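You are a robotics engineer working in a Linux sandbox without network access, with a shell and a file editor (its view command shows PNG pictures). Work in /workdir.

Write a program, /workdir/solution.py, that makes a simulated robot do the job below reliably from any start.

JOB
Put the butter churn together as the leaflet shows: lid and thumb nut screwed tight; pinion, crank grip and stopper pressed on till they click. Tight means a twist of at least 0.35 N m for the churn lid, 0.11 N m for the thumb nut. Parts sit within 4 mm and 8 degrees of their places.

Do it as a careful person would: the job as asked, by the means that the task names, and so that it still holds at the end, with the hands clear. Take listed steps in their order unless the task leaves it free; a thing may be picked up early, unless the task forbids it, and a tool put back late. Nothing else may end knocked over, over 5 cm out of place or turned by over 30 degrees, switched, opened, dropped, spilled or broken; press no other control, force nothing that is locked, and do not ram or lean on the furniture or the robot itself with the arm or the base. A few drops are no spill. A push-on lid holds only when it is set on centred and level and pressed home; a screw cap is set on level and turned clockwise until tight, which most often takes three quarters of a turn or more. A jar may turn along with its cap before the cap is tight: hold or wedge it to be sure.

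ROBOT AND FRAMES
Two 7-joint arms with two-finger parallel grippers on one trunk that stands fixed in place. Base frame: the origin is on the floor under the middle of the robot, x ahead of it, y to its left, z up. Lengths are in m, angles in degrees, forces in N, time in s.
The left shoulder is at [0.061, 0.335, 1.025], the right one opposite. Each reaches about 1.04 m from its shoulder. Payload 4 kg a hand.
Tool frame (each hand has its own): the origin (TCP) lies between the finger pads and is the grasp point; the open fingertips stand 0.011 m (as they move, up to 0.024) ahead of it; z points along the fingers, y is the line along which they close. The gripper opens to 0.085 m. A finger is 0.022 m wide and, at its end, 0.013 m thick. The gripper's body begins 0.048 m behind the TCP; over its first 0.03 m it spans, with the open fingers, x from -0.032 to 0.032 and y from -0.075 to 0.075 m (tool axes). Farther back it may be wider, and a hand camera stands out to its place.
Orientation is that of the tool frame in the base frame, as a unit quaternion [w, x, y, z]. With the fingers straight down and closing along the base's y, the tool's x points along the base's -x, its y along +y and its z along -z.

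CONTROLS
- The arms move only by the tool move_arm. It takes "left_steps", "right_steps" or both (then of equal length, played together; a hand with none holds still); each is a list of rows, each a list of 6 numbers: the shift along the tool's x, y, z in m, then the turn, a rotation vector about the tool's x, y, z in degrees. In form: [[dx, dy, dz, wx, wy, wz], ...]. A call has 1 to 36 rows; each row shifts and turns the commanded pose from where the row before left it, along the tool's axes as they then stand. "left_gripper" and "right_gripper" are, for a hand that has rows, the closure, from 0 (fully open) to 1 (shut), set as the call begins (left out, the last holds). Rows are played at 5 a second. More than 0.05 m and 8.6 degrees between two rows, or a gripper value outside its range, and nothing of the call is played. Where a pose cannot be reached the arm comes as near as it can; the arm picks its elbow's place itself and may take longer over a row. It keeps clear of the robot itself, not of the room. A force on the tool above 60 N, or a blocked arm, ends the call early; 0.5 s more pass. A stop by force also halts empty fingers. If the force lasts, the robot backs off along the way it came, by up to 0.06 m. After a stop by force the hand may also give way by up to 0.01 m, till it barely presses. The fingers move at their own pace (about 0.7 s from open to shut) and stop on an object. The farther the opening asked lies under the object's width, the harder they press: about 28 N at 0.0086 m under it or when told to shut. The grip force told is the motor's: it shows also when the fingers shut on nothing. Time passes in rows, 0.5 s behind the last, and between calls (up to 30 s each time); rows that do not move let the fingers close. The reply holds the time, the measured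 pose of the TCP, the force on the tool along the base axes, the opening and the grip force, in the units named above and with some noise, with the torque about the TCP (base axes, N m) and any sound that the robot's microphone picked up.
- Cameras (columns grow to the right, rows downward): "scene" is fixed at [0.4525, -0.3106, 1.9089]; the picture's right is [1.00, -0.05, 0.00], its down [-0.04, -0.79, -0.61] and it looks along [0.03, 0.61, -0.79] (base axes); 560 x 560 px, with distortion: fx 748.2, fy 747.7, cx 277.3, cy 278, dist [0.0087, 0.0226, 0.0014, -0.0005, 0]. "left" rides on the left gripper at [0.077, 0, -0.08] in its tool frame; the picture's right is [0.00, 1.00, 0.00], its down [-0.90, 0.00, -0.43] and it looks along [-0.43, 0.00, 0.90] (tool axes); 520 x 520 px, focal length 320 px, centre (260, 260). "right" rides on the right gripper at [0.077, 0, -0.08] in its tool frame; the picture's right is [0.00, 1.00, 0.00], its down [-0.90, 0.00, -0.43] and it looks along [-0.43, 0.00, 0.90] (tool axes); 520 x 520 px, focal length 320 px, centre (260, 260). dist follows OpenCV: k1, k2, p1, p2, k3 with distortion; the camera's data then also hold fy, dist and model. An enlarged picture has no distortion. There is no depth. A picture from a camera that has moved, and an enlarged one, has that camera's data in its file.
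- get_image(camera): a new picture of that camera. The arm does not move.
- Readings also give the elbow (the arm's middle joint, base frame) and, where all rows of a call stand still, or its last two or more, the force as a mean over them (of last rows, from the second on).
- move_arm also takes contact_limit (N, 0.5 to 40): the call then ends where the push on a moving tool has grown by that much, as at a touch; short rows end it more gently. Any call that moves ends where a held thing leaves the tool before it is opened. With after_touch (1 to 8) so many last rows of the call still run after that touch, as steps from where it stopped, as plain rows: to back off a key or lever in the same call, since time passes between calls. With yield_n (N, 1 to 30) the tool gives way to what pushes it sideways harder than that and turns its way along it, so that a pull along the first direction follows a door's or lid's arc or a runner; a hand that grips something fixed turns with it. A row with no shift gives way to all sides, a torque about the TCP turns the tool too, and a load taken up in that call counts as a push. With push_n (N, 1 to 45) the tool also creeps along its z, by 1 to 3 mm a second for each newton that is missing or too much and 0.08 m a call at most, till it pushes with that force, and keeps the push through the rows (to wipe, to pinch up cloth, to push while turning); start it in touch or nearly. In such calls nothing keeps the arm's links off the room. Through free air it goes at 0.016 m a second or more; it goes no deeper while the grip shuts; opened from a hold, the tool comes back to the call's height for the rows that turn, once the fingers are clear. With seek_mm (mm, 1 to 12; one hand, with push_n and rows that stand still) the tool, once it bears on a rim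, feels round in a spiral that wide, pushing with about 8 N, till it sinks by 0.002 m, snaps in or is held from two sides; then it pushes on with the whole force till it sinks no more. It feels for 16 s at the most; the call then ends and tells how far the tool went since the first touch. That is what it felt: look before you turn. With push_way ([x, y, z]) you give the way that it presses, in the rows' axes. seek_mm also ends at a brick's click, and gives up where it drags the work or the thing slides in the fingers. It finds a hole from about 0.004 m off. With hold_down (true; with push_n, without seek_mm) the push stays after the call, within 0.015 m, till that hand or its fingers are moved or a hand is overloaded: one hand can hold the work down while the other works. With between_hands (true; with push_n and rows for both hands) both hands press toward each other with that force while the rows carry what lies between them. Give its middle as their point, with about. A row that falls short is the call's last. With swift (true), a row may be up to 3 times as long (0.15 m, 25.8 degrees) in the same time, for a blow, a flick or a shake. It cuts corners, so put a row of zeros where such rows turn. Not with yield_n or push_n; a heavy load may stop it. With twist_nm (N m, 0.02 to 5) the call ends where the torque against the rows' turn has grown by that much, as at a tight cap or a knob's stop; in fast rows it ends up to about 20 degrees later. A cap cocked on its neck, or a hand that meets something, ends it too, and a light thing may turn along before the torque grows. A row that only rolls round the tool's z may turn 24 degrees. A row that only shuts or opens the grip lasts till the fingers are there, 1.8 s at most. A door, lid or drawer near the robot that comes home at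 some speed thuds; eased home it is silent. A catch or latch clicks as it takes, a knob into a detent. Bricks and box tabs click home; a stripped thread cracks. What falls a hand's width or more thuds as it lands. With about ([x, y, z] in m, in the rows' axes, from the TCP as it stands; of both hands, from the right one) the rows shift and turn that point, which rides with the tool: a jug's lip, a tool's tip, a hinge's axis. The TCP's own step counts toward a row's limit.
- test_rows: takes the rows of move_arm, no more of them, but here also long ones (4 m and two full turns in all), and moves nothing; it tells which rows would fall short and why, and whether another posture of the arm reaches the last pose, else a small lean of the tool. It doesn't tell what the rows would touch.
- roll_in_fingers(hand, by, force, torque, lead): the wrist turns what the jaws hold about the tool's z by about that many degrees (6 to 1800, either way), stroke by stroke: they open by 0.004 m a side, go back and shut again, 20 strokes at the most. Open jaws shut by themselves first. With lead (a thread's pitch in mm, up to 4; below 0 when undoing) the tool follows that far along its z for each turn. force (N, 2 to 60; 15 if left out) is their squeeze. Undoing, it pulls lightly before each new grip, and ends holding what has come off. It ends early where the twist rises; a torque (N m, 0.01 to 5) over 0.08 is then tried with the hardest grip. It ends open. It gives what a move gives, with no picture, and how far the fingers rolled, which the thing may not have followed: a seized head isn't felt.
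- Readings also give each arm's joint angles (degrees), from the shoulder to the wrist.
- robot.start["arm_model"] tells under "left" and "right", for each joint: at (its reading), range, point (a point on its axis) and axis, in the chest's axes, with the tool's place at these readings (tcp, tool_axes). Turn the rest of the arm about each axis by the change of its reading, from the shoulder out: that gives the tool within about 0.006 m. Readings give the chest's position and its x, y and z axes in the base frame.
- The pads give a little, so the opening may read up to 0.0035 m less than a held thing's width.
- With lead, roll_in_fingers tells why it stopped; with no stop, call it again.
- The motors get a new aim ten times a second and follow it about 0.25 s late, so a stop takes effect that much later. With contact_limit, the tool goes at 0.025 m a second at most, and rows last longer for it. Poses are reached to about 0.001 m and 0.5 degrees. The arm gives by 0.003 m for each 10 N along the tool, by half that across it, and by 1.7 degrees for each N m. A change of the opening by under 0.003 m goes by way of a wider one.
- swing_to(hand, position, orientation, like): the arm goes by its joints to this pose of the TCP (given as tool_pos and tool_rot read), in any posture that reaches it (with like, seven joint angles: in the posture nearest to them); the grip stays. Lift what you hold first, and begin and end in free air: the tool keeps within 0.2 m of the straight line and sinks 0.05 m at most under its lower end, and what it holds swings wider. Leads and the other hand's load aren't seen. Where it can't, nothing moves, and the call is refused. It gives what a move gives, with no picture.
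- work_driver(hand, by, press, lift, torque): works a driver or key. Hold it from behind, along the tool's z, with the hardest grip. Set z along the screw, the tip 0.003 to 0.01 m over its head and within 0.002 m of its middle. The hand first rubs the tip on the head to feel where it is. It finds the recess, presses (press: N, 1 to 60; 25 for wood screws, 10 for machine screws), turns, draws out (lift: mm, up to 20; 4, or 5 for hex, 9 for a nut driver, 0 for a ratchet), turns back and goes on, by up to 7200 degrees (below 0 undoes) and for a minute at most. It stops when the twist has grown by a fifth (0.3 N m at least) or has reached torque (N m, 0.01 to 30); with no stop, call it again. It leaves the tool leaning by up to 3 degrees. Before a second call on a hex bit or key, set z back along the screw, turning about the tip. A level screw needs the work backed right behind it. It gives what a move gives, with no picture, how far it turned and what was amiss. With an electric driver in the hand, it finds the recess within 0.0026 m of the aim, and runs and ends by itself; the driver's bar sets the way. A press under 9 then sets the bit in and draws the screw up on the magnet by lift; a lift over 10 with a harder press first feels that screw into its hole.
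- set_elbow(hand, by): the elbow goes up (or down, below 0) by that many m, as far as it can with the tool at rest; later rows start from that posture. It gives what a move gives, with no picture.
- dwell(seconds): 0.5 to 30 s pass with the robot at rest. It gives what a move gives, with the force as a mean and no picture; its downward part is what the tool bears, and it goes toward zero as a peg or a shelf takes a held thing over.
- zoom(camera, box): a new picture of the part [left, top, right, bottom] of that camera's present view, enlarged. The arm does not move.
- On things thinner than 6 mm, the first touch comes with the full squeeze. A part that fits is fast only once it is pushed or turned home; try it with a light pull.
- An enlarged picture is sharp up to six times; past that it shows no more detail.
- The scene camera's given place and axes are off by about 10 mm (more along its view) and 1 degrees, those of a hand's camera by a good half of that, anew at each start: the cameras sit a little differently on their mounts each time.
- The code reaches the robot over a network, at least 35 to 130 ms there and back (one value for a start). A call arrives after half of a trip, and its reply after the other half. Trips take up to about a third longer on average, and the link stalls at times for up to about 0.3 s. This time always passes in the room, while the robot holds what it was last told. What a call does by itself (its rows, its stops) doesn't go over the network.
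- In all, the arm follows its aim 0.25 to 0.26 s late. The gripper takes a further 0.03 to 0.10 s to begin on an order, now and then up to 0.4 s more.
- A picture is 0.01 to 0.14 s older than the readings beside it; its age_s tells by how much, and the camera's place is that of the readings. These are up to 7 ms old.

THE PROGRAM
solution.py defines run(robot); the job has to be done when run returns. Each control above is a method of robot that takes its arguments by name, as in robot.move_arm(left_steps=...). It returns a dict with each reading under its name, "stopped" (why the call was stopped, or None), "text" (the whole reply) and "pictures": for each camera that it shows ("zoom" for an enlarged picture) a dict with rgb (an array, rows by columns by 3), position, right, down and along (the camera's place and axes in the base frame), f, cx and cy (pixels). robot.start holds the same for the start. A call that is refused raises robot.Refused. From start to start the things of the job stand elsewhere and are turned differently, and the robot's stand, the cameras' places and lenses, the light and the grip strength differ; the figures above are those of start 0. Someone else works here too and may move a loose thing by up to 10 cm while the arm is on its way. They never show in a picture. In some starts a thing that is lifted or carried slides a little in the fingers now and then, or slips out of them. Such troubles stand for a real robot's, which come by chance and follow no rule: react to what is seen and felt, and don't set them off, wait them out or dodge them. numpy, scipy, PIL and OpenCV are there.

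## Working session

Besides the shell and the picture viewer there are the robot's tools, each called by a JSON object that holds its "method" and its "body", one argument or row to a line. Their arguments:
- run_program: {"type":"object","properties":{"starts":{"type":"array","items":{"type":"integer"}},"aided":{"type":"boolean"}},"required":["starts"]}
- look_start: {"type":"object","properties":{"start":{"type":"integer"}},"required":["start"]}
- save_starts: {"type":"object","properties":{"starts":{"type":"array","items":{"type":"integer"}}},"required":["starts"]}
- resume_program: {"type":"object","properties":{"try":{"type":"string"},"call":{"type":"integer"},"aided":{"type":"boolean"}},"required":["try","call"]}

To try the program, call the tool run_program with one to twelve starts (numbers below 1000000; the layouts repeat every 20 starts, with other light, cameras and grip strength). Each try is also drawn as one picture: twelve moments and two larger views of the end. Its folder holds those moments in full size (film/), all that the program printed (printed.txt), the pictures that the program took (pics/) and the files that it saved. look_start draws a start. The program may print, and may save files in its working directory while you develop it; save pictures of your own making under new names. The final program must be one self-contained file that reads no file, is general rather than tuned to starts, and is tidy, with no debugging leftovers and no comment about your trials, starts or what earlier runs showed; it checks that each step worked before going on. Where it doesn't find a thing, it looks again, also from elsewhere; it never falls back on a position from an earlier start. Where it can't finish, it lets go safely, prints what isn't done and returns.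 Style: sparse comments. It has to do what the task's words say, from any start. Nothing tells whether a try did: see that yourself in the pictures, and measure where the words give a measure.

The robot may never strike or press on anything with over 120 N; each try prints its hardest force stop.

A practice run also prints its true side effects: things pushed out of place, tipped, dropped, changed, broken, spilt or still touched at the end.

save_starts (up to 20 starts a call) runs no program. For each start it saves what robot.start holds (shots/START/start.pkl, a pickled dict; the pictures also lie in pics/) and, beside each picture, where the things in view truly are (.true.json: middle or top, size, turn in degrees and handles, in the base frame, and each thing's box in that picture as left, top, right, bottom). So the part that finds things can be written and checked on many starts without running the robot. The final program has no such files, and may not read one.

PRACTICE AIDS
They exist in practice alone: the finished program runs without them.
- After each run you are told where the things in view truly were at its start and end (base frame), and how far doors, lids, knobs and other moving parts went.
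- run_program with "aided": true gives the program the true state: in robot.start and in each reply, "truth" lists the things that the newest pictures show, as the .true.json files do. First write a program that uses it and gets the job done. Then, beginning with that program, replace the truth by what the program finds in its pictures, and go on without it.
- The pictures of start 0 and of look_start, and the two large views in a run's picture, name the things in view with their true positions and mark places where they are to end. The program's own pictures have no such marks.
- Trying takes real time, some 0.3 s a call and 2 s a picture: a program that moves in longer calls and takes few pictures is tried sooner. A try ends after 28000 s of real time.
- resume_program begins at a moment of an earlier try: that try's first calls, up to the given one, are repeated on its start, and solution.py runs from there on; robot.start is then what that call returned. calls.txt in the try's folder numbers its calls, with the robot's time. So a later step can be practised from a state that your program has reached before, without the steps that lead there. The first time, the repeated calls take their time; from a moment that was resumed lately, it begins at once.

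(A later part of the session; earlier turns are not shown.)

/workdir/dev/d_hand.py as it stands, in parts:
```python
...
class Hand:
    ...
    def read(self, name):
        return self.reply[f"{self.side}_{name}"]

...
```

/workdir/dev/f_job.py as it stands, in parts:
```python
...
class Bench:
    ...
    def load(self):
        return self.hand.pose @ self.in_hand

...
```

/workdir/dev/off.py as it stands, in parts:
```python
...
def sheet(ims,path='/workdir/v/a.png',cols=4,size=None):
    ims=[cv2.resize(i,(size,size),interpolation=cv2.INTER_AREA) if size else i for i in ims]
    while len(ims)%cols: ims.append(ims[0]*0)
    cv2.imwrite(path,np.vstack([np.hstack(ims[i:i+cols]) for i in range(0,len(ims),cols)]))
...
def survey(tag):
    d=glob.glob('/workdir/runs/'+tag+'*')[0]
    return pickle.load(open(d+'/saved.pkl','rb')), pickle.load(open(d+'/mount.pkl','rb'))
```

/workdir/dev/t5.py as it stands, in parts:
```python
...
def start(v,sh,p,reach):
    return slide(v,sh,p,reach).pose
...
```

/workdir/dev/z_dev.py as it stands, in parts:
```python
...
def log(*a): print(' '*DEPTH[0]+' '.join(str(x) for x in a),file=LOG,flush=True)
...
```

```bash
cd /workdir; grep -n "fit nut" -A120 runs/020_start1/log.txt | cut -c1-330 | sed 's/ el \[[^]]*\]//' | grep -v "^[0-9]*- *[<>] \(sight\|check_grip\|release\) *\(True\|lid\|nut\|grip\|stopper\)\? *$"
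```

```text
257:> fit nut
258- > pick nut
259-  #155 t288.0 move_arm {steps: 17, gripper: 0.415} (649.4,267.6,834.8 yaw -49.9 tilt 0.1) F [-0.1, 0.3, 0.9] Tz 0.03 w 0.0496 q7 -126.3
261-   locate ['nut'] Fit(649.9,267.2,740.5 yaw 39.8 tilt 0.0) s=0.78
263-  #157 t289.6 move_arm {steps: 3} (649.3,267.9,815.7 yaw -49.9 tilt 0.1) F [0.1, 0.0, 0.5] Tz -0.03 w 0.0499 q7 -125.9
264-  #158 t292.3 move_arm {steps: 11, contact_limit: 6} (650.2,267.3,773.8 yaw -49.9 tilt 0.1) F [0.3, 0.1, 0.8] Tz 0.03 w 0.05 q7 -125.9
265-  #159 t293.5 move_arm {steps: 1, gripper: 1.0} (650.3,267.2,774.0 yaw -49.9 tilt 0.1) F [-0.3, 0.0, 0.3] Tz 0.0 w 0.0274 q7 -125.9
266-  #160 t295.1 move_arm {steps: 5} (651.0,267.3,803.4 yaw -49.9 tilt 0.1) F [-0.1, 0.3, 0.2] Tz -0.01 w 0.0274 q7 -126.3
268-  < check_grip Fit(650.3,266.6,770.4 yaw 39.9 tilt 0.4) s=0.81 in_hand (-0.1,0.5,-33.6 yaw 89.7 tilt 0.2)
269- #162 t299.6 move_arm {steps: 17} (614.2,457.4,1006.4 yaw -24.7 tilt 0.2) F [1.0, -0.2, -0.7] Tz 0.02 w 0.0274 q7 -132.2
270- > sight lid 12
271-  locate ['lid'] Fit(538.0,494.9,853.5 yaw -25.5 tilt 0.0) s=0.59
274- < check_grip Fit(613.7,457.7,973.4 yaw 64.9 tilt 0.3) s=0.86 in_hand (-0.1,0.5,-33.6 yaw 89.5 tilt 0.2)
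275- > slide_on (571.0,479.2,938.5 yaw 64.5 tilt 0.0) (571.0,479.2,938.5 yaw 64.5 tilt 0.0)
276-  #165 t302.4 move_arm {steps: 6} (570.3,478.3,1013.1 yaw -24.7 tilt 0.2) F [0.5, 0.5, -0.3] Tz 0.01 w 0.0274 q7 -129.2
277-  #166 t304.2 move_arm {steps: 6} (571.0,477.6,976.6 yaw -25.2 tilt 0.2) F [0.1, -0.3, -0.4] Tz 0.01 w 0.0274 q7 -128.1
278-  #167 t305.6 move_arm {steps: 4, contact_limit: 6} (572.1,479.0,971.6 yaw -25.2 tilt 0.2) F [2.7, 0.9, 2.3] Tz 0.0 w 0.0274 q7 -127.9
279-  #168 t307.2 move_arm {steps: 5, push_n: 7.0} (572.0,479.0,971.5 yaw -25.2 tilt 0.2) F [1.8, 1.1, 6.2] Tz -0.03 w 0.0274 q7 -127.7
280- < slide_on True 
281- > screw_nut
282-  #169 t374.5 roll_in_fingers {hand: left, by: 1800, force: 20, torque: 0.16, lead: 1.25} (573.2,478.5,969.5 yaw 24.7 tilt 0.1) F [0.4, 0.7, 0.3] Tz -0.03 w 0.0411 q7 154.5 fingers rolled: 1030.0 strokes: 6
283-  #170 t454.6 roll_in_fingers {hand: left, by: 1800, force: 20, torque: 0.16, lead: 1.25} (573.0,478.2,967.5 yaw 90.2 tilt 0.3) F [0.3, -0.4, 1.1] Tz 0.03 w 0.0411 q7 97.2 fingers rolled: 882.0 strokes: 7 stopped: the twist at the wrist rose to the torque asked for
284-  #171 t455.4 move_arm {steps: 1, gripper: 0.529} (573.0,478.2,967.4 yaw 90.2 tilt 0.5) F [-0.6, 0.1, -1.0] Tz -0.03 w 0.0411 q7 97.2
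285- #172 t456.9 move_arm {steps: 5} (572.6,477.8,1026.5 yaw 90.2 tilt 0.4) F [0.3, 0.5, 0.6] Tz 0.03 w 0.0411 q7 98.2
286- > sight_in_place nut
287- < sight_in_place Fit(571.4,477.7,932.1 yaw -179.9 tilt 0.0) s=0.84 
288-TRUTH churn jar [0.517, 0.507, 0.802] -28.0 tilt 0 [0.74, 0.865] [0.165, 0.112, 0.125]
289-TRUTH thumb nut [0.573, 0.479, 0.942] -60.0 tilt 0 [0.931, 0.953] [0.028, 0.028, 0.022]
290-MARK nut call 173
291-> fit grip
292- > pick grip
293-  #174 t465.1 move_arm {steps: 32, gripper: 0.435} (781.1,270.4,849.7 yaw -50.0 tilt 7.9) F [0.3, 0.0, -0.2] Tz 0.0 w 0.048 q7 -125.5
295-   locate ['grip'] Fit(789.1,261.8,740.5 yaw 10.0 tilt 0.0) s=0.65
297-  #176 t466.6 move_arm {steps: 3} (782.2,269.0,828.3 yaw -50.0 tilt 7.9) F [1.1, 0.4, 0.3] Tz 0.0 w 0.048 q7 -125.1
298-  #177 t469.4 move_arm {steps: 11, contact_limit: 6} (787.2,263.7,787.1 yaw -50.0 tilt 7.9) F [0.2, -0.5, 0.3] Tz -0.02 w 0.048 q7 -125.1
299-  #178 t470.6 move_arm {steps: 1, gripper: 1.0} (787.2,263.7,787.1 yaw -50.0 tilt 7.9) F [-0.6, 0.1, 0.3] Tz 0.0 w 0.0255 q7 -125.1
300-  #179 t472.2 move_arm {steps: 5} (786.2,264.3,818.4 yaw -50.0 tilt 7.9) F [-0.5, 0.4, 0.5] Tz -0.04 w 0.0255 q7 -125.7
302-  < check_grip Fit(787.0,262.4,772.4 yaw 10.0 tilt 0.2) s=0.65 in_hand (-3.8,0.4,-46.2 yaw 60.3 tilt 8.0)
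303- > put_down
304-  #181 t475.2 move_arm {steps: 10} (644.1,272.9,837.3 yaw -50.0 tilt 7.9) F [0.9, 0.5, 0.4] Tz 0.04 w 0.0255 q7 -116.5
306-  < check_grip Fit(645.1,271.1,791.6 yaw 10.0 tilt 0.3) s=0.65 in_hand (-3.8,0.4,-46.3 yaw 60.3 tilt 8.1)
307-  #183 t477.0 move_arm {steps: 5} (647.4,268.5,799.8 yaw -50.1 tilt 8.1) F [0.4, 0.6, -0.1] Tz 0.01 w 0.0255 q7 -115.4
308-  #184 t478.7 move_arm {steps: 6, contact_limit: 3} (647.2,269.4,787.0 yaw -50.1 tilt 8.1) F [-0.9, -0.2, 1.2] Tz -0.03 w 0.0255 q7 -114.8 stopped in row 6 (left hand): the force on the tool changed by as much as was asked; the commanded pose now lies on the row's line, as far along as the tool got
309-  > release 0.0200
310-   #185 t479.6 move_arm {steps: 1, gripper: 0.459} (647.2,269.4,786.9 yaw -50.1 tilt 8.1) F [0.2, -0.5, -0.9] Tz 0.03 w 0.0461 q7 -114.8
311- > pick grip
312-  #186 t483.4 move_arm {steps: 6, gripper: 0.435} (647.5,267.9,847.9 yaw -50.1 tilt 0.3) F [-0.3, -0.3, -0.2] Tz 0.01 w 0.0478 q7 -125.4
314-   locate ['grip'] Fit(649.1,266.6,740.5 yaw 10.0 tilt 0.0) s=0.69
316-  #188 t484.9 move_arm {steps: 3} (649.5,267.0,827.5 yaw -50.1 tilt 0.3) F [0.5, 0.3, 0.3] Tz 0.01 w 0.0478 q7 -125.1
317-  #189 t487.5 move_arm {steps: 10, contact_limit: 6} (649.5,267.9,787.8 yaw -50.1 tilt 0.3) F [-0.1, 0.3, 0.0] Tz -0.05 w 0.0478 q7 -124.2
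318-  #190 t488.7 move_arm {steps: 1, gripper: 1.0} (649.5,267.4,788.2 yaw -50.1 tilt 0.3) F [0.0, 0.6, 0.6] Tz 0.0 w 0.0256 q7 -124.7
319-  #191 t490.3 move_arm {steps: 5} (647.4,268.0,817.0 yaw -50.1 tilt 0.3) F [-0.4, -0.7, -0.2] Tz 0.01 w 0.0256 q7 -125.0
321-  < check_grip Fit(647.1,268.2,770.0 yaw 10.1 tilt 0.2) s=0.62 in_hand (-0.4,0.4,-47.4 yaw 60.0 tilt 0.2)
322- #193 t493.9 move_arm {steps: 14} (668.9,427.6,1022.8 yaw -27.0 tilt 6.0) F [-0.3, -0.1, 0.2] Tz -0.02 w 0.0256 q7 -137.9
323- > sight lid 12
324-  locate ['lid'] Fit(541.0,493.4,853.5 yaw -37.5 tilt 0.0) s=0.69
326- > sight_in_place crank
327- < sight_in_place Fit(565.2,470.7,920.1 yaw -34.7 tilt 6.2) s=0.46 
329- < check_grip Fit(663.3,430.2,976.3 yaw 33.3 tilt 6.2) s=0.63 in_hand (-0.6,0.5,-47.1 yaw 60.0 tilt 0.3)
330- > slide_on (615.3,436.1,925.5 yaw 25.6 tilt 6.2) (617.2,435.0,945.4 yaw 25.6 tilt 6.2)
331-  #197 t498.2 move_arm {steps: 7} (622.2,430.1,1031.5 yaw -34.5 tilt 5.6) F [-0.9, 1.0, -0.1] Tz 0.01 w 0.0256 q7 -127.8
332-  #198 t500.0 move_arm {steps: 6} (621.7,431.1,998.3 yaw -34.5 tilt 5.6) F [-0.2, -0.6, -0.9] Tz -0.01 w 0.0256 q7 -127.2
333-  #199 t501.3 move_arm {steps: 9, contact_limit: 6} (621.2,431.7,994.5 yaw -34.4 tilt 5.7) F [-0.8, 0.5, 2.3] Tz 0.0 w 0.0256 q7 -127.3 stopped in row 4 (left hand): the force on the tool changed by as much as was asked; the commanded pose now lies on the row's line, as far along as the tool got
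334-  #200 t502.9 move_arm {steps: 5, push_n: 7.0} (621.8,431.6,989.3 yaw -34.4 tilt 6.0) F [-1.9, 1.3, 0.1] Tz 0.01 w 0.0256 q7 -127.4
335-  #201 t504.9 move_arm {steps: 7, contact_limit: 6} (621.9,432.2,974.8 yaw -34.5 tilt 5.6) F [-0.3, 0.5, 5.7] Tz -0.02 w 0.0256 q7 -126.9 heard: snap
336-  #202 t506.4 move_arm {steps: 5, push_n: 7.0} (621.8,432.3,974.7 yaw -34.5 tilt 5.4) F [0.3, 1.4, 6.7] Tz 0.03 w 0.0256 q7 -126.9
337- < slide_on False 
339-  #203 t508.2 move_arm {steps: 1, gripper: 0.553} (621.6,432.3,975.3 yaw -34.5 tilt 5.3) F [-0.1, -1.2, -0.5] Tz 0.0 w 0.038 q7 -126.8
340- #204 t510.0 move_arm {steps: 6} (621.1,432.4,1030.0 yaw -34.6 tilt 5.6) F [-0.3, 0.7, 0.5] Tz -0.03 w 0.038 q7 -127.3
341- > sight_in_place grip
342- < sight_in_place Fit(613.3,437.1,925.7 yaw 25.7 tilt 5.7) s=0.59 
343-TRUTH churn jar [0.517, 0.507, 0.802] -28.0 tilt 0 [0.74, 0.865] [0.165, 0.112, 0.125]
344-TRUTH crank grip [0.616, 0.436, 0.951] 25.0 tilt 2 [0.928, 0.973] [0.026, 0.026, 0.044]
345-MARK grip call 205
346-> fit stopper
347- > pick stopper
348-  #206 t516.4 move_arm {steps: 21, gripper: 0.494} (452.0,784.6,836.5 yaw 10.0 tilt 0.4) F [0.0, 0.0, 0.1] Tz -0.01 w 0.0434 q7 -122.6
350-   locate ['stopper'] Fit(449.5,784.8,740.5 yaw 11.0 tilt 0.0) s=0.73
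352-  #208 t517.9 move_arm {steps: 3} (449.7,784.9,818.5 yaw 10.0 tilt 0.3) F [0.5, -0.3, 0.2] Tz -0.01 w 0.0434 q7 -121.7
353-  #209 t520.6 move_arm {steps: 11, contact_limit: 6} (449.8,785.5,774.8 yaw 10.0 tilt 0.3) F [0.2, -0.9, 1.2] Tz -0.01 w 0.0434 q7 -120.5
354-  #210 t521.8 move_arm {steps: 1, gripper: 1.0} (449.6,785.6,774.8 yaw 10.0 tilt 0.3) F [-0.8, 0.3, -0.9] Tz 0.01 w 0.0208 q7 -120.5
355-  #211 t523.4 move_arm {steps: 5} (448.7,784.8,804.6 yaw 10.0 tilt 0.2) F [-0.1, 0.2, -0.5] Tz -0.01 w 0.0208 q7 -121.2
357-  < check_grip Fit(449.0,785.1,770.2 yaw 11.1 tilt 1.1) s=0.73 in_hand (1.5,0.4,-34.9 yaw 1.0 tilt 1.2)
358- #213 t528.1 move_arm {steps: 19} (549.9,486.5,1027.8 yaw -38.4 tilt 1.1) F [0.4, 0.4, -0.3] Tz 0.02 w 0.0208 q7 -114.6
359- > sight lid 12
360-  locate ['lid'] Fit(539.0,495.4,853.5 yaw -25.8 tilt 0.0) s=0.50
363- < check_grip Fit(549.9,486.4,993.5 yaw -37.3 tilt 0.6) s=0.74 in_hand (1.4,0.6,-34.9 yaw 1.0 tilt 0.9)
364- > slide_on (509.3,509.8,872.2 yaw -25.8 tilt 0.0) (509.3,509.8,882.2 yaw -25.8 tilt 0.0)
365-  #216 t531.4 move_arm {steps: 7} (508.2,509.4,956.4 yaw -27.0 tilt 0.7) F [1.1, -0.6, 0.6] Tz -0.04 w 0.0208 q7 -118.6
366-  #217 t533.2 move_arm {steps: 6} (508.2,508.5,922.7 yaw -27.0 tilt 0.6) F [0.6, -0.2, 0.1] Tz -0.02 w 0.0208 q7 -117.5
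367-  #218 t535.1 move_arm {steps: 7, contact_limit: 6} (509.1,510.2,907.1 yaw -27.1 tilt 0.4) F [3.1, 0.9, 1.9] Tz 0.01 w 0.0208 q7 -116.7
368-  #219 t536.7 move_arm {steps: 5, push_n: 7.0} (509.3,510.3,906.0 yaw -27.1 tilt 0.3) F [0.4, 0.0, 6.6] Tz 0.0 w 0.0208 q7 -116.7 heard: snap
369- < slide_on True 
371-  #220 t538.1 move_arm {steps: 1, gripper: 0.612} (509.2,510.2,906.0 yaw -27.1 tilt 0.3) F [0.0, 0.0, -0.4] Tz 0.01 w 0.0338 q7 -116.6
372- #221 t539.9 move_arm {steps: 6} (509.7,510.2,963.0 yaw -27.0 tilt 0.7) F [-0.6, -0.2, 0.0] Tz -0.03 w 0.0338 q7 -118.5
373- > sight_in_place stopper
374- < sight_in_place Fit(508.8,510.3,872.8 yaw -26.1 tilt 0.4) s=0.86 
375-TRUTH churn jar [0.517, 0.507, 0.802] -28.0 tilt 0 [0.74, 0.865] [0.165, 0.112, 0.125]
376-TRUTH stopper [0.51, 0.51, 0.885] -26.0 tilt 0 [0.871, 0.899] [0.021, 0.021, 0.028]
377-MARK stopper call 222
```

View /workdir/runs/020_start1/film.png

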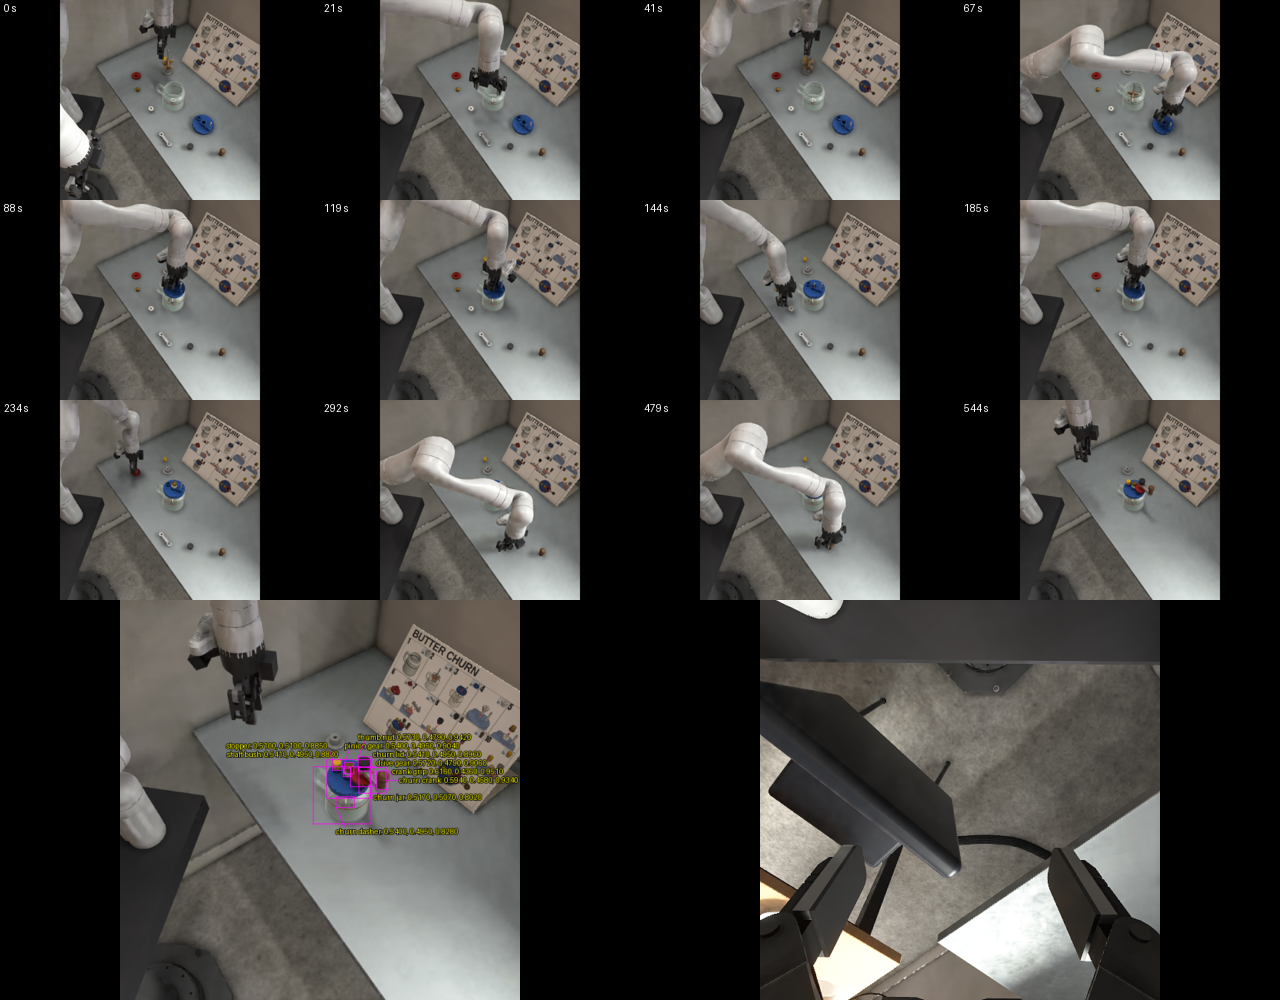

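```bash
cd /workdir; cat > dev/lg.sh <<'E'
#!/bin/bash
# lg.sh RUN from-pattern nlines : compact log view
grep -m1 -A${3:-60} "$2" /workdir/runs/$1*/log.txt | sed 's/ el \[[^]]*\]//; s/move_arm //; s/ q7 [-0-9.]*//; s/the force on the tool changed by as much as was asked.*/TOUCH/; s/(left hand)//; s/steps: //; s/contact_limit/cl/' | grep -v "^ *[<>] \(sight\|check_grip\|release\) *\(True\|[a-z]* [0-9]*\|[a-z]*\|[0-9.]*\)\? *$" | cut -c1-${4:-230}
E
chmod +x dev/lg.sh; dev/lg.sh 020_start0 "fit lid" 22; echo ......; dev/lg.sh 020_start0 "fit bush" 42
```

```text
> fit lid
 > pick lid
  #36 t64.8 {16, gripper: 0.388} (679.2,374.2,838.9 yaw -21.8 tilt 0.3) F [-0.1, 0.9, 0.7] Tz 0.0 w 0.0519
   locate ['lid'] Fit(679.4,373.6,739.5 yaw -22.0 tilt 0.0) s=0.54
  #38 t67.2 {3} (679.9,373.4,823.2 yaw -21.8 tilt 0.3) F [-0.8, 0.5, -0.5] Tz 0.01 w 0.0519
  #39 t69.8 {10, cl: 6} (681.1,373.8,784.0 yaw -21.8 tilt 0.3) F [-0.2, -0.2, 0.7] Tz 0.02 w 0.0519
  #40 t71.1 {1, gripper: 1.0} (681.2,373.7,784.2 yaw -21.8 tilt 0.3) F [0.4, -0.5, -0.2] Tz -0.03 w 0.0298
  #41 t73.0 {5} (680.6,374.4,815.8 yaw -21.8 tilt 0.3) F [-0.4, 0.2, 0.3] Tz 0.0 w 0.0 stopped in row 5 : the held thing left the tool; the commanded pose is now the measured one
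 ! pick Lost('it left the fingers')
! fit Lost('it left the fingers')
#42 t75.5 {5, gripper: 0} (680.6,374.3,815.7 yaw -21.8 tilt 0.3) F [0.1, 0.1, -0.1] Tz 0.0 w 0.085
#44 t80.6 {21} (298.1,403.2,1100.6 yaw 0.1 tilt 0.3) F [0.3, -1.0, -0.1] Tz 0.04 w 0.085
> fit lid
 TRUTH churn lid [0.678, 0.375, 0.782] -22.0 tilt 0 [0.74, 0.825] [0.102, 0.102, 0.085]
 > pick lid
  #46 t85.8 {20, gripper: 0.388} (679.0,373.8,844.1 yaw -21.9 tilt 0.3) F [0.1, -1.6, -0.4] Tz 0.04 w 0.0523
   locate ['lid'] Fit(677.2,374.8,740.0 yaw -22.0 tilt 0.0) s=0.56
  #48 t88.2 {3} (678.3,373.4,822.1 yaw -21.9 tilt 0.3) F [0.4, -0.3, -0.3] Tz -0.02 w 0.0523
  #49 t90.8 {10, cl: 6} (678.4,372.9,783.7 yaw -21.9 tilt 0.2) F [0.5, 0.5, -0.6] Tz -0.03 w 0.0523
......
> fit bush
 > pick bush
  #78 t161.0 {15, gripper: 0.426} (332.8,502.5,836.9 yaw -9.9 tilt 8.1) F [1.5, -0.5, 0.6] Tz 0.0 w 0.0489
   locate ['bush'] Fit(323.5,509.1,739.5 yaw 50.0 tilt 0.0) s=0.76
  #80 t162.6 {3} (332.8,509.8,816.6 yaw -9.9 tilt 8.1) F [-0.1, 0.2, -0.2] Tz 0.02 w 0.0489
  #81 t165.4 {11, cl: 6} (325.1,509.7,776.9 yaw -9.9 tilt 8.1) F [-0.6, -0.3, -0.5] Tz 0.03 w 0.0489
  #82 t166.6 {1, gripper: 1.0} (325.1,509.7,776.9 yaw -9.9 tilt 8.1) F [-0.8, 0.2, -0.6] Tz 0.01 w 0.0271
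  #83 t168.2 {5} (325.5,509.6,806.7 yaw -9.9 tilt 8.1) F [-0.1, -0.2, -0.2] Tz 0.0 w 0.0271
  < check_grip Fit(324.1,508.8,770.3 yaw 50.0 tilt 0.5) s=0.80 in_hand (2.9,-0.4,-36.9 yaw 60.2 tilt 8.6)
 > put_down
  #85 t172.7 {18} (288.1,474.4,824.6 yaw -59.6 tilt 8.6) F [-0.1, 0.0, -0.6] Tz 0.01 w 0.0271
  < check_grip Fit(286.7,476.0,788.3 yaw 0.2 tilt 0.3) s=0.88 in_hand (2.6,-0.4,-36.7 yaw 60.2 tilt 8.2)
  #87 t174.5 {5} (284.3,479.0,786.5 yaw -60.1 tilt 8.5) F [-0.2, 1.2, 0.5] Tz -0.03 w 0.0271
  #88 t176.2 {6, cl: 3} (284.7,480.5,776.8 yaw -60.1 tilt 8.5) F [0.7, -0.2, 0.3] Tz 0.01 w 0.0271 stopped in row 5 : TOUCH
   #89 t177.2 {1, gripper: 0.449} (284.7,480.5,776.8 yaw -60.1 tilt 8.5) F [0.2, -0.8, -0.4] Tz 0.02 w 0.0468
 > pick bush
  #90 t181.4 {16, gripper: 0.426} (305.4,478.7,836.9 yaw -10.1 tilt 16.0) F [-1.2, 0.9, -0.6] Tz 0.02 w 0.0486
   locate ['bush'] Fit(283.7,481.5,739.5 yaw -0.2 tilt 0.0) s=0.72
  #92 t183.0 {3} (300.1,478.1,818.2 yaw -10.0 tilt 16.0) F [0.4, -0.3, -0.7] Tz -0.02 w 0.0486
  #93 t185.8 {11, cl: 6} (288.3,481.3,778.2 yaw -10.1 tilt 16.0) F [-0.4, -0.8, 1.0] Tz 0.0 w 0.0486
  #94 t187.0 {1, gripper: 1.0} (288.4,481.3,778.3 yaw -10.1 tilt 16.0) F [-0.7, 0.1, 0.2] Tz 0.03 w 0.0268
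  #95 t188.7 {5} (288.9,481.8,808.0 yaw -10.1 tilt 16.0) F [0.0, -0.5, 0.1] Tz 0.0 w 0.0268
  < check_grip Fit(284.0,481.5,770.3 yaw -0.2 tilt 0.6) s=0.80 in_hand (5.1,-0.4,-38.2 yaw 10.3 tilt 16.5)
 > put_down
  #97 t190.7 {6} (304.4,478.6,826.2 yaw -9.8 tilt 16.5) F [-0.1, -0.3, -0.2] Tz 0.04 w 0.0268
  < check_grip Fit(299.1,478.8,788.9 yaw 0.1 tilt 0.3) s=0.80 in_hand (4.8,-0.4,-37.9 yaw 10.3 tilt 16.2)
  #99 t192.5 {5} (290.3,481.8,790.3 yaw -9.7 tilt 16.0) F [0.1, 0.1, 1.0] Tz -0.01 w 0.0268
  #100 t194.1 {6, cl: 3} (291.1,480.8,778.3 yaw -9.7 tilt 16.0) F [-0.6, -0.8, 0.2] Tz -0.01 w 0.0268 stopped in row 5 : TOUCH
   #101 t195.3 {1, gripper: 0.449} (291.1,480.9,778.3 yaw -9.7 tilt 16.0) F [-0.3, 0.3, 0.2] Tz 0.03 w 0.0465
 > pick bush
  #102 t197.5 {6, gripper: 0.426} (308.8,479.0,837.0 yaw -9.7 tilt 16.0) F [0.2, -0.8, 0.4] Tz -0.01 w 0.0487
   locate ['bush'] Fit(285.8,481.0,739.5 yaw 0.1 tilt 0.0) s=0.71
```

```bash
cd /workdir; dev/lg.sh 020_start4 "fit lid" 32; echo ......; dev/lg.sh 020_start4 "fit bush" 42; echo =======; dev/lg.sh 020_start6 "fit lid" 64 200; python3 -c "
import pickle
d=pickle.load(open('shots/0/start.pkl','rb'))
for j in d['arm_model']['left']['joints'] if 'joints' in d['arm_model']['left'] else d['arm_model']['left'].items(): print(j)"
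```

```text
> fit lid
 > pick lid
  #39 t64.1 {15, gripper: 0.388} (691.8,397.9,840.8 yaw -33.8 tilt 7.9) F [0.5, 0.0, 0.7] Tz -0.01 w 0.0521
   locate ['lid'] Fit(674.8,404.4,740.6 yaw -46.4 tilt 0.0) s=0.13
  < sight False 
 ! pick Trouble('it is not where it was')
! fit Trouble('it is not where it was')
#41 t66.5 {4} (692.2,398.2,891.1 yaw -33.7 tilt 7.9) F [-0.6, -0.6, -1.4] Tz 0.01 w 0.0521
> fit lid
 TRUTH churn lid [0.77, 0.369, 0.782] -37.0 tilt 0 [0.74, 0.825] [0.102, 0.102, 0.085]
 > pick lid
  #43 t68.7 {8, gripper: 0.388} (758.6,378.5,844.3 yaw -37.2 tilt 7.9) F [-0.1, 1.0, -0.6] Tz 0.02 w 0.0521
   locate ['lid'] Fit(770.1,370.5,740.0 yaw -37.3 tilt 0.0) s=0.60
  #45 t70.8 {3} (763.9,375.5,825.2 yaw -37.2 tilt 7.9) F [0.3, -0.9, 0.4] Tz 0.0 w 0.0521
  #46 t73.6 {11, cl: 6} (768.3,372.7,785.5 yaw -37.2 tilt 7.9) F [0.7, 0.5, 0.4] Tz -0.01 w 0.0521
  #47 t74.5 {1, gripper: 1.0} (768.2,372.5,785.8 yaw -37.2 tilt 8.0) F [-0.3, -0.9, 0.3] Tz -0.03 w 0.03
  #48 t76.1 {5} (769.7,371.2,814.9 yaw -37.2 tilt 7.9) F [-0.6, -0.1, -0.6] Tz 0.0 w 0.03
  < check_grip Fit(772.2,369.8,769.0 yaw -37.3 tilt 0.3) s=0.60 in_hand (-4.1,0.1,-45.8 yaw -0.2 tilt 7.8)
 > put_down
  #50 t83.6 {32} (414.7,644.5,837.3 yaw 10.3 tilt 7.6) F [0.4, 0.4, -1.2] Tz 0.01 w 0.03
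  < check_grip Fit(417.3,644.7,792.0 yaw 9.8 tilt 0.6) s=0.60 in_hand (-4.4,-0.1,-45.7 yaw -0.5 tilt 8.1)
  #52 t85.5 {5} (424.4,645.3,801.3 yaw 10.3 tilt 8.0) F [-1.9, 1.1, 2.8] Tz -0.04 w 0.03
  #53 t86.4 {6, cl: 3} (424.5,645.2,801.3 yaw 10.3 tilt 8.0) F [-0.6, -1.0, 0.0] Tz 0.0 w 0.03 stopped in row 2 : TOUCH
   #54 t87.5 {1, gripper: 0.412} (425.4,645.5,801.4 yaw 10.3 tilt 8.0) F [-0.2, -0.5, 0.2] Tz -0.02 w 0.0507
 > pick lid
  #55 t90.0 {9, gripper: 0.388} (426.7,644.9,843.3 yaw 9.9 tilt 0.2) F [-0.3, 0.0, 0.0] Tz 0.04 w 0.0521
......
> fit bush
 > pick bush
  #91 t167.4 {14, gripper: 0.426} (367.3,426.7,837.2 yaw -20.0 tilt 7.8) F [-0.2, -0.5, 0.2] Tz -0.02 w 0.0489
   locate ['bush'] Fit(358.6,429.1,740.6 yaw 74.0 tilt 0.0) s=0.88
  #93 t168.8 {3} (368.6,426.8,816.9 yaw -19.9 tilt 7.8) F [0.3, 0.1, -0.4] Tz 0.03 w 0.0483
  #94 t171.6 {11, cl: 6} (365.0,426.9,776.4 yaw -20.0 tilt 7.8) F [-0.1, 0.4, 0.2] Tz 0.01 w 0.0483
  #95 t172.8 {1, gripper: 1.0} (364.1,426.9,776.7 yaw -20.2 tilt 8.0) F [0.6, -0.2, -0.4] Tz 0.02 w 0.0269
  #96 t174.3 {5} (364.3,427.0,808.5 yaw -20.2 tilt 8.0) F [-0.1, -0.3, -0.2] Tz 0.01 w 0.0269
  < check_grip Fit(358.8,428.9,772.7 yaw 74.0 tilt 0.3) s=0.86 in_hand (-1.6,-0.3,-36.5 yaw 94.1 tilt 8.3)
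 > put_down
  #98 t179.2 {21} (309.1,401.3,824.5 yaw -94.4 tilt 8.4) F [-0.3, -0.5, 0.4] Tz 0.0 w 0.0269
  < check_grip Fit(310.0,408.2,789.1 yaw -0.2 tilt 0.2) s=0.82 in_hand (-1.7,-0.4,-36.5 yaw 94.2 tilt 8.2)
  #100 t180.9 {5} (310.2,407.9,791.8 yaw -94.4 tilt 8.4) F [0.4, -1.6, 0.2] Tz 0.01 w 0.0269
  #101 t182.4 {6, cl: 3} (309.8,407.8,776.5 yaw -94.5 tilt 8.4) F [-0.3, -0.8, 1.1] Tz -0.04 w 0.0269 stopped in row 5 : TOUCH
   #102 t183.4 {1, gripper: 0.449} (309.8,407.8,776.5 yaw -94.4 tilt 8.4) F [-0.7, -0.1, 0.1] Tz -0.02 w 0.0469 heard: thud
 > pick bush
  #103 t187.9 {18, gripper: 0.426} (333.6,407.2,837.4 yaw -19.9 tilt 16.1) F [0.2, 0.0, -0.1] Tz 0.03 w 0.049
   locate ['bush'] Fit(308.2,406.8,740.6 yaw -0.3 tilt 0.0) s=0.15
  < sight False 
 ! pick Trouble('it is not where it was')
! fit Trouble('it is not where it was')
#105 t189.5 {4} (333.4,407.9,887.7 yaw -19.7 tilt 16.0) F [-0.5, 0.6, 0.7] Tz 0.04 w 0.049
> fit bush
 TRUTH shaft bush [0.548, 0.401, 0.011] 32.0 tilt 65 [-0.009, 0.03] [0.027, 0.026, 0.02]
! fit GiveUp("not upright {'name': 'shaft bush', 'centre': [0.548, 0.401, 0.011], 'size': [0.027, 0.026, 0.02], 'yaw': 32.0, 'tilt': 65, 'foot_top_z': [-0.009, 0.03]}")
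=======
> fit lid
 > pick lid
  #39 t65.1 {15, gripper: 0.388} (708.5,418.4,841.1 yaw -21.9 tilt 0.2) F [-0.1, -1.0, 0.2] Tz 0.0 w 0.0516
   locate ['lid'] Fit(707.5,420.1,740.4 yaw -22.2 tilt 0.0) s=0.59
  #41 t67.3 {3} (706.7,419.8,824.1 yaw -21.9 tilt 0.2) F [-0.3, -0.2, -0.4] Tz -0.02 w 0.0516
  #42 t69.9 {10, cl: 6} (707.5,420.2,783.2 yaw -21.9 tilt 0.3) F [-0.7, -0.3, -0.7] Tz 0.01 w 0.0516
  #43 t71.1 {1, gripper: 1.0} (707.4,420.2,783.2 yaw -21.9 tilt 0.3) F [0.0, -0.6, 0.5] Tz 0.01 w 0.0302
  #44 t72.7 {5} (707.9,420.1,814.2 yaw -21.9 tilt 0.3) F [-0.7, 0.6, -1.3] Tz 0.02 w 0.0302
  < check_grip Fit(708.5,421.1,771.3 yaw -22.4 tilt 0.1) s=0.64 in_hand (0.5,0.6,-43.0 yaw -0.5 tilt 0.4)
 #46 t75.4 {15} (653.3,428.6,925.0 yaw -31.4 tilt 0.7) F [0.1, 0.0, 2.4] Tz 0.01 w 0.0002 stopped in row 9 : the held thing left the tool; the commanded pose is now the measured one
! fit Lost('it left the fingers')
#47 t77.8 {5, gripper: 0} (653.2,428.0,922.4 yaw -31.5 tilt 0.5) F [0.3, -0.3, -0.2] Tz -0.01 w 0.0852
#49 t82.3 {19} (296.8,401.3,1095.4 yaw -0.1 tilt 0.4) F [-0.3, 0.8, -0.7] Tz 0.02 w 0.0852
> fit lid
 TRUTH churn lid [0.63, 0.437, 0.782] -65.0 tilt 0 [0.74, 0.825] [0.102, 0.102, 0.085]
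 > pick lid
  #51 t87.9 {22, gripper: 0.388} (632.5,435.2,846.2 yaw -64.8 tilt 0.2) F [-0.7, 0.4, 0.8] Tz -0.02 w 0.0524
   locate ['lid'] Fit(630.3,437.3,740.0 yaw -65.1 tilt 0.0) s=0.63
  #53 t90.1 {3} (631.1,437.9,822.2 yaw -65.3 tilt 0.2) F [-0.4, -0.4, 0.0] Tz 0.04 w 0.0524
  #54 t92.7 {10, cl: 6} (632.3,438.7,782.8 yaw -65.3 tilt 0.2) F [0.7, 0.5, 0.0] Tz 0.0 w 0.0524
  #55 t93.9 {1, gripper: 1.0} (632.3,438.6,783.1 yaw -65.3 tilt 0.2) F [-0.3, -0.3, 0.9] Tz 0.0 w 0.0301
  #56 t95.5 {5} (632.3,439.0,812.7 yaw -65.3 tilt 0.2) F [0.8, 0.7, 0.8] Tz 0.02 w 0.0
  ! check_grip Lost('the fingers are empty')
 ! pick Lost('the fingers are empty')
! fit Lost('the fingers are empty')
#57 t97.8 {5, gripper: 0} (632.3,439.1,812.5 yaw -65.3 tilt 0.1) F [-1.1, 0.0, -0.3] Tz -0.01 w 0.0854
#59 t103.2 {23} (300.6,400.7,1098.6 yaw -0.1 tilt 0.3) F [-0.1, -0.1, -0.1] Tz 0.01 w 0.0854
> fit lid
 TRUTH churn lid [0.631, 0.458, 0.782] -60.0 tilt 0 [0.74, 0.825] [0.102, 0.102, 0.085]
 > pick lid
  #61 t108.8 {22, gripper: 0.388} (641.6,436.6,844.7 yaw -60.0 tilt 15.7) F [1.0, -0.3, -0.3] Tz 0.0 w 0.0527
   locate ['lid'] Fit(630.7,459.2,740.0 yaw -59.9 tilt 0.0) s=0.61
  #63 t111.1 {3} (638.6,443.7,823.4 yaw -60.0 tilt 15.7) F [-1.5, -0.2, -0.2] Tz -0.01 w 0.0527
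  #64 t113.7 {10, cl: 6} (632.5,453.8,787.5 yaw -60.0 tilt 15.7) F [0.2, -0.4, -0.4] Tz 0.0 w 0.0527
  #65 t115.4 {1, gripper: 1.0} (631.7,453.3,787.2 yaw -60.0 tilt 16.2) F [-1.3, -0.5, 0.1] Tz -0.01 w 0.0301
  #66 t117.0 {5} (632.2,452.8,816.2 yaw -60.0 tilt 16.2) F [0.0, -0.8, -1.5] Tz -0.03 w 0.0301
  < check_grip Fit(629.8,458.3,769.4 yaw -59.9 tilt 0.4) s=0.65 in_hand (8.2,0.3,-46.6 yaw 0.2 tilt 16.3)
 > put_down
  #68 t121.2 {16} (647.8,427.4,839.4 yaw -30.2 tilt 16.2) F [0.0, -0.6, -1.6] Tz -0.02 w 0.0301
  < check_grip Fit(643.4,431.1,792.9 yaw -30.1 tilt 0.1) s=0.64 in_hand (8.1,0.2,-46.4 yaw 0.2 tilt 16.0)
  #70 t123.2 {5} (634.2,434.1,797.3 yaw -30.2 tilt 16.2) F [0.0, 0.3, -1.6] Tz 0.03 w 0.0301
  #71 t124.7 {6, cl: 3} (634.7,434.5,787.5 yaw -30.2 tilt 16.2) F [0.9, -1.7, -2.0] Tz 0.0 w 0.0301 stopped in row 5 : TOUCH
   #72 t125.7 {1, gripper: 0.412} (634.8,434.5,787.8 yaw -30.2 tilt 16.2) F [-0.3, 0.1, -0.1] Tz 0.03 w 0.0504
 > pick lid
  #73 t128.2 {9, gripper: 0.388} (649.2,425.6,845.7 yaw -30.2 tilt 16.3) F [-0.5, -0.1, 0.0] Tz -0.02 w 0.0523
   locate ['lid'] Fit(631.5,438.0,740.3 yaw -30.2 tilt 0.0) s=0.59
  #75 t130.4 {3} (644.9,429.0,825.6 yaw -30.3 tilt 15.9) F [-0.3, 0.7, -0.7] Tz -0.02 w 0.0523
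  #76 t133.1 {11, cl: 6} (635.1,434.2,784.8 yaw -30.3 tilt 15.9) F [0.4, 0.3, -0.6] Tz 0.0 w 0.0523
  #77 t134.3 {1, gripper: 1.0} (635.1,434.2,785.0 yaw -30.3 tilt 15.9) F [-0.7, 0.2, 1.4] Tz 0.02 w 0.03
  #78 t136.0 {5} (637.0,434.9,814.5 yaw -30.3 tilt 15.9) F [-0.1, -0.4, -1.6] Tz 0.0 w 0.03
  < check_grip Fit(631.8,438.9,770.3 yaw -30.0 tilt 0.3) s=0.64 in_hand (6.7,0.4,-44.4 yaw 0.3 tilt 15.8)
('at', [10.67, 15.37, 49.65, 80.66, -11.68, 89.28, -141.89])
('range', [[-175.0, 175.0], [-126.0, 126.0], [-175.0, 175.0], [2.0, 145.0], [-175.0, 175.0], [-117.0, 117.0], [-175.0, 175.0]])
('point', [[0.06, 0.33, -0.1284], [0.061, 0.3353, 0.0], [0.117, 0.3312, 0.2029], [0.1756, 0.316, 0.4044], [0.3435, 0.4397, 0.4005], [0.4269, 0.5049, 0.3991], [0.427, 0.5047, 0.2317]])
('axis', [[0.0, 0.0, -1.0], [0.1851, 0.9827, 0.0], [0.2605, -0.0491, 0.9642], [-0.6023, 0.7723, 0.202], [0.7869, 0.617, -0.0128], [-0.617, 0.7869, -0.0004], [0.0001, -0.0005, -1.0]])
('slides', [False, False, False, False, False, False, False])
('tcp', [0.427, 0.5046, 0.0896])
('tool_axes', [[-1.0, 0.0002, -0.0001], [0.0002, 1.0, -0.0005], [0.0001, -0.0005, -1.0]])
```

```bash
cd /workdir
cat > dev/t8.py <<'E'
exec(open('/workdir/dev/off.py').read())
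ims=[]
for tag in ['007_start2','008_start10','008_start17']:
    S,m=survey(tag)
    ims+=[np.ascontiguousarray(s['rgb'][:,:,::-1]) for s in S if 'survey' in s['tag']]
sheet(ims,cols=4,size=400)
E
python3 dev/t8.py
```

```text
(no output)
```

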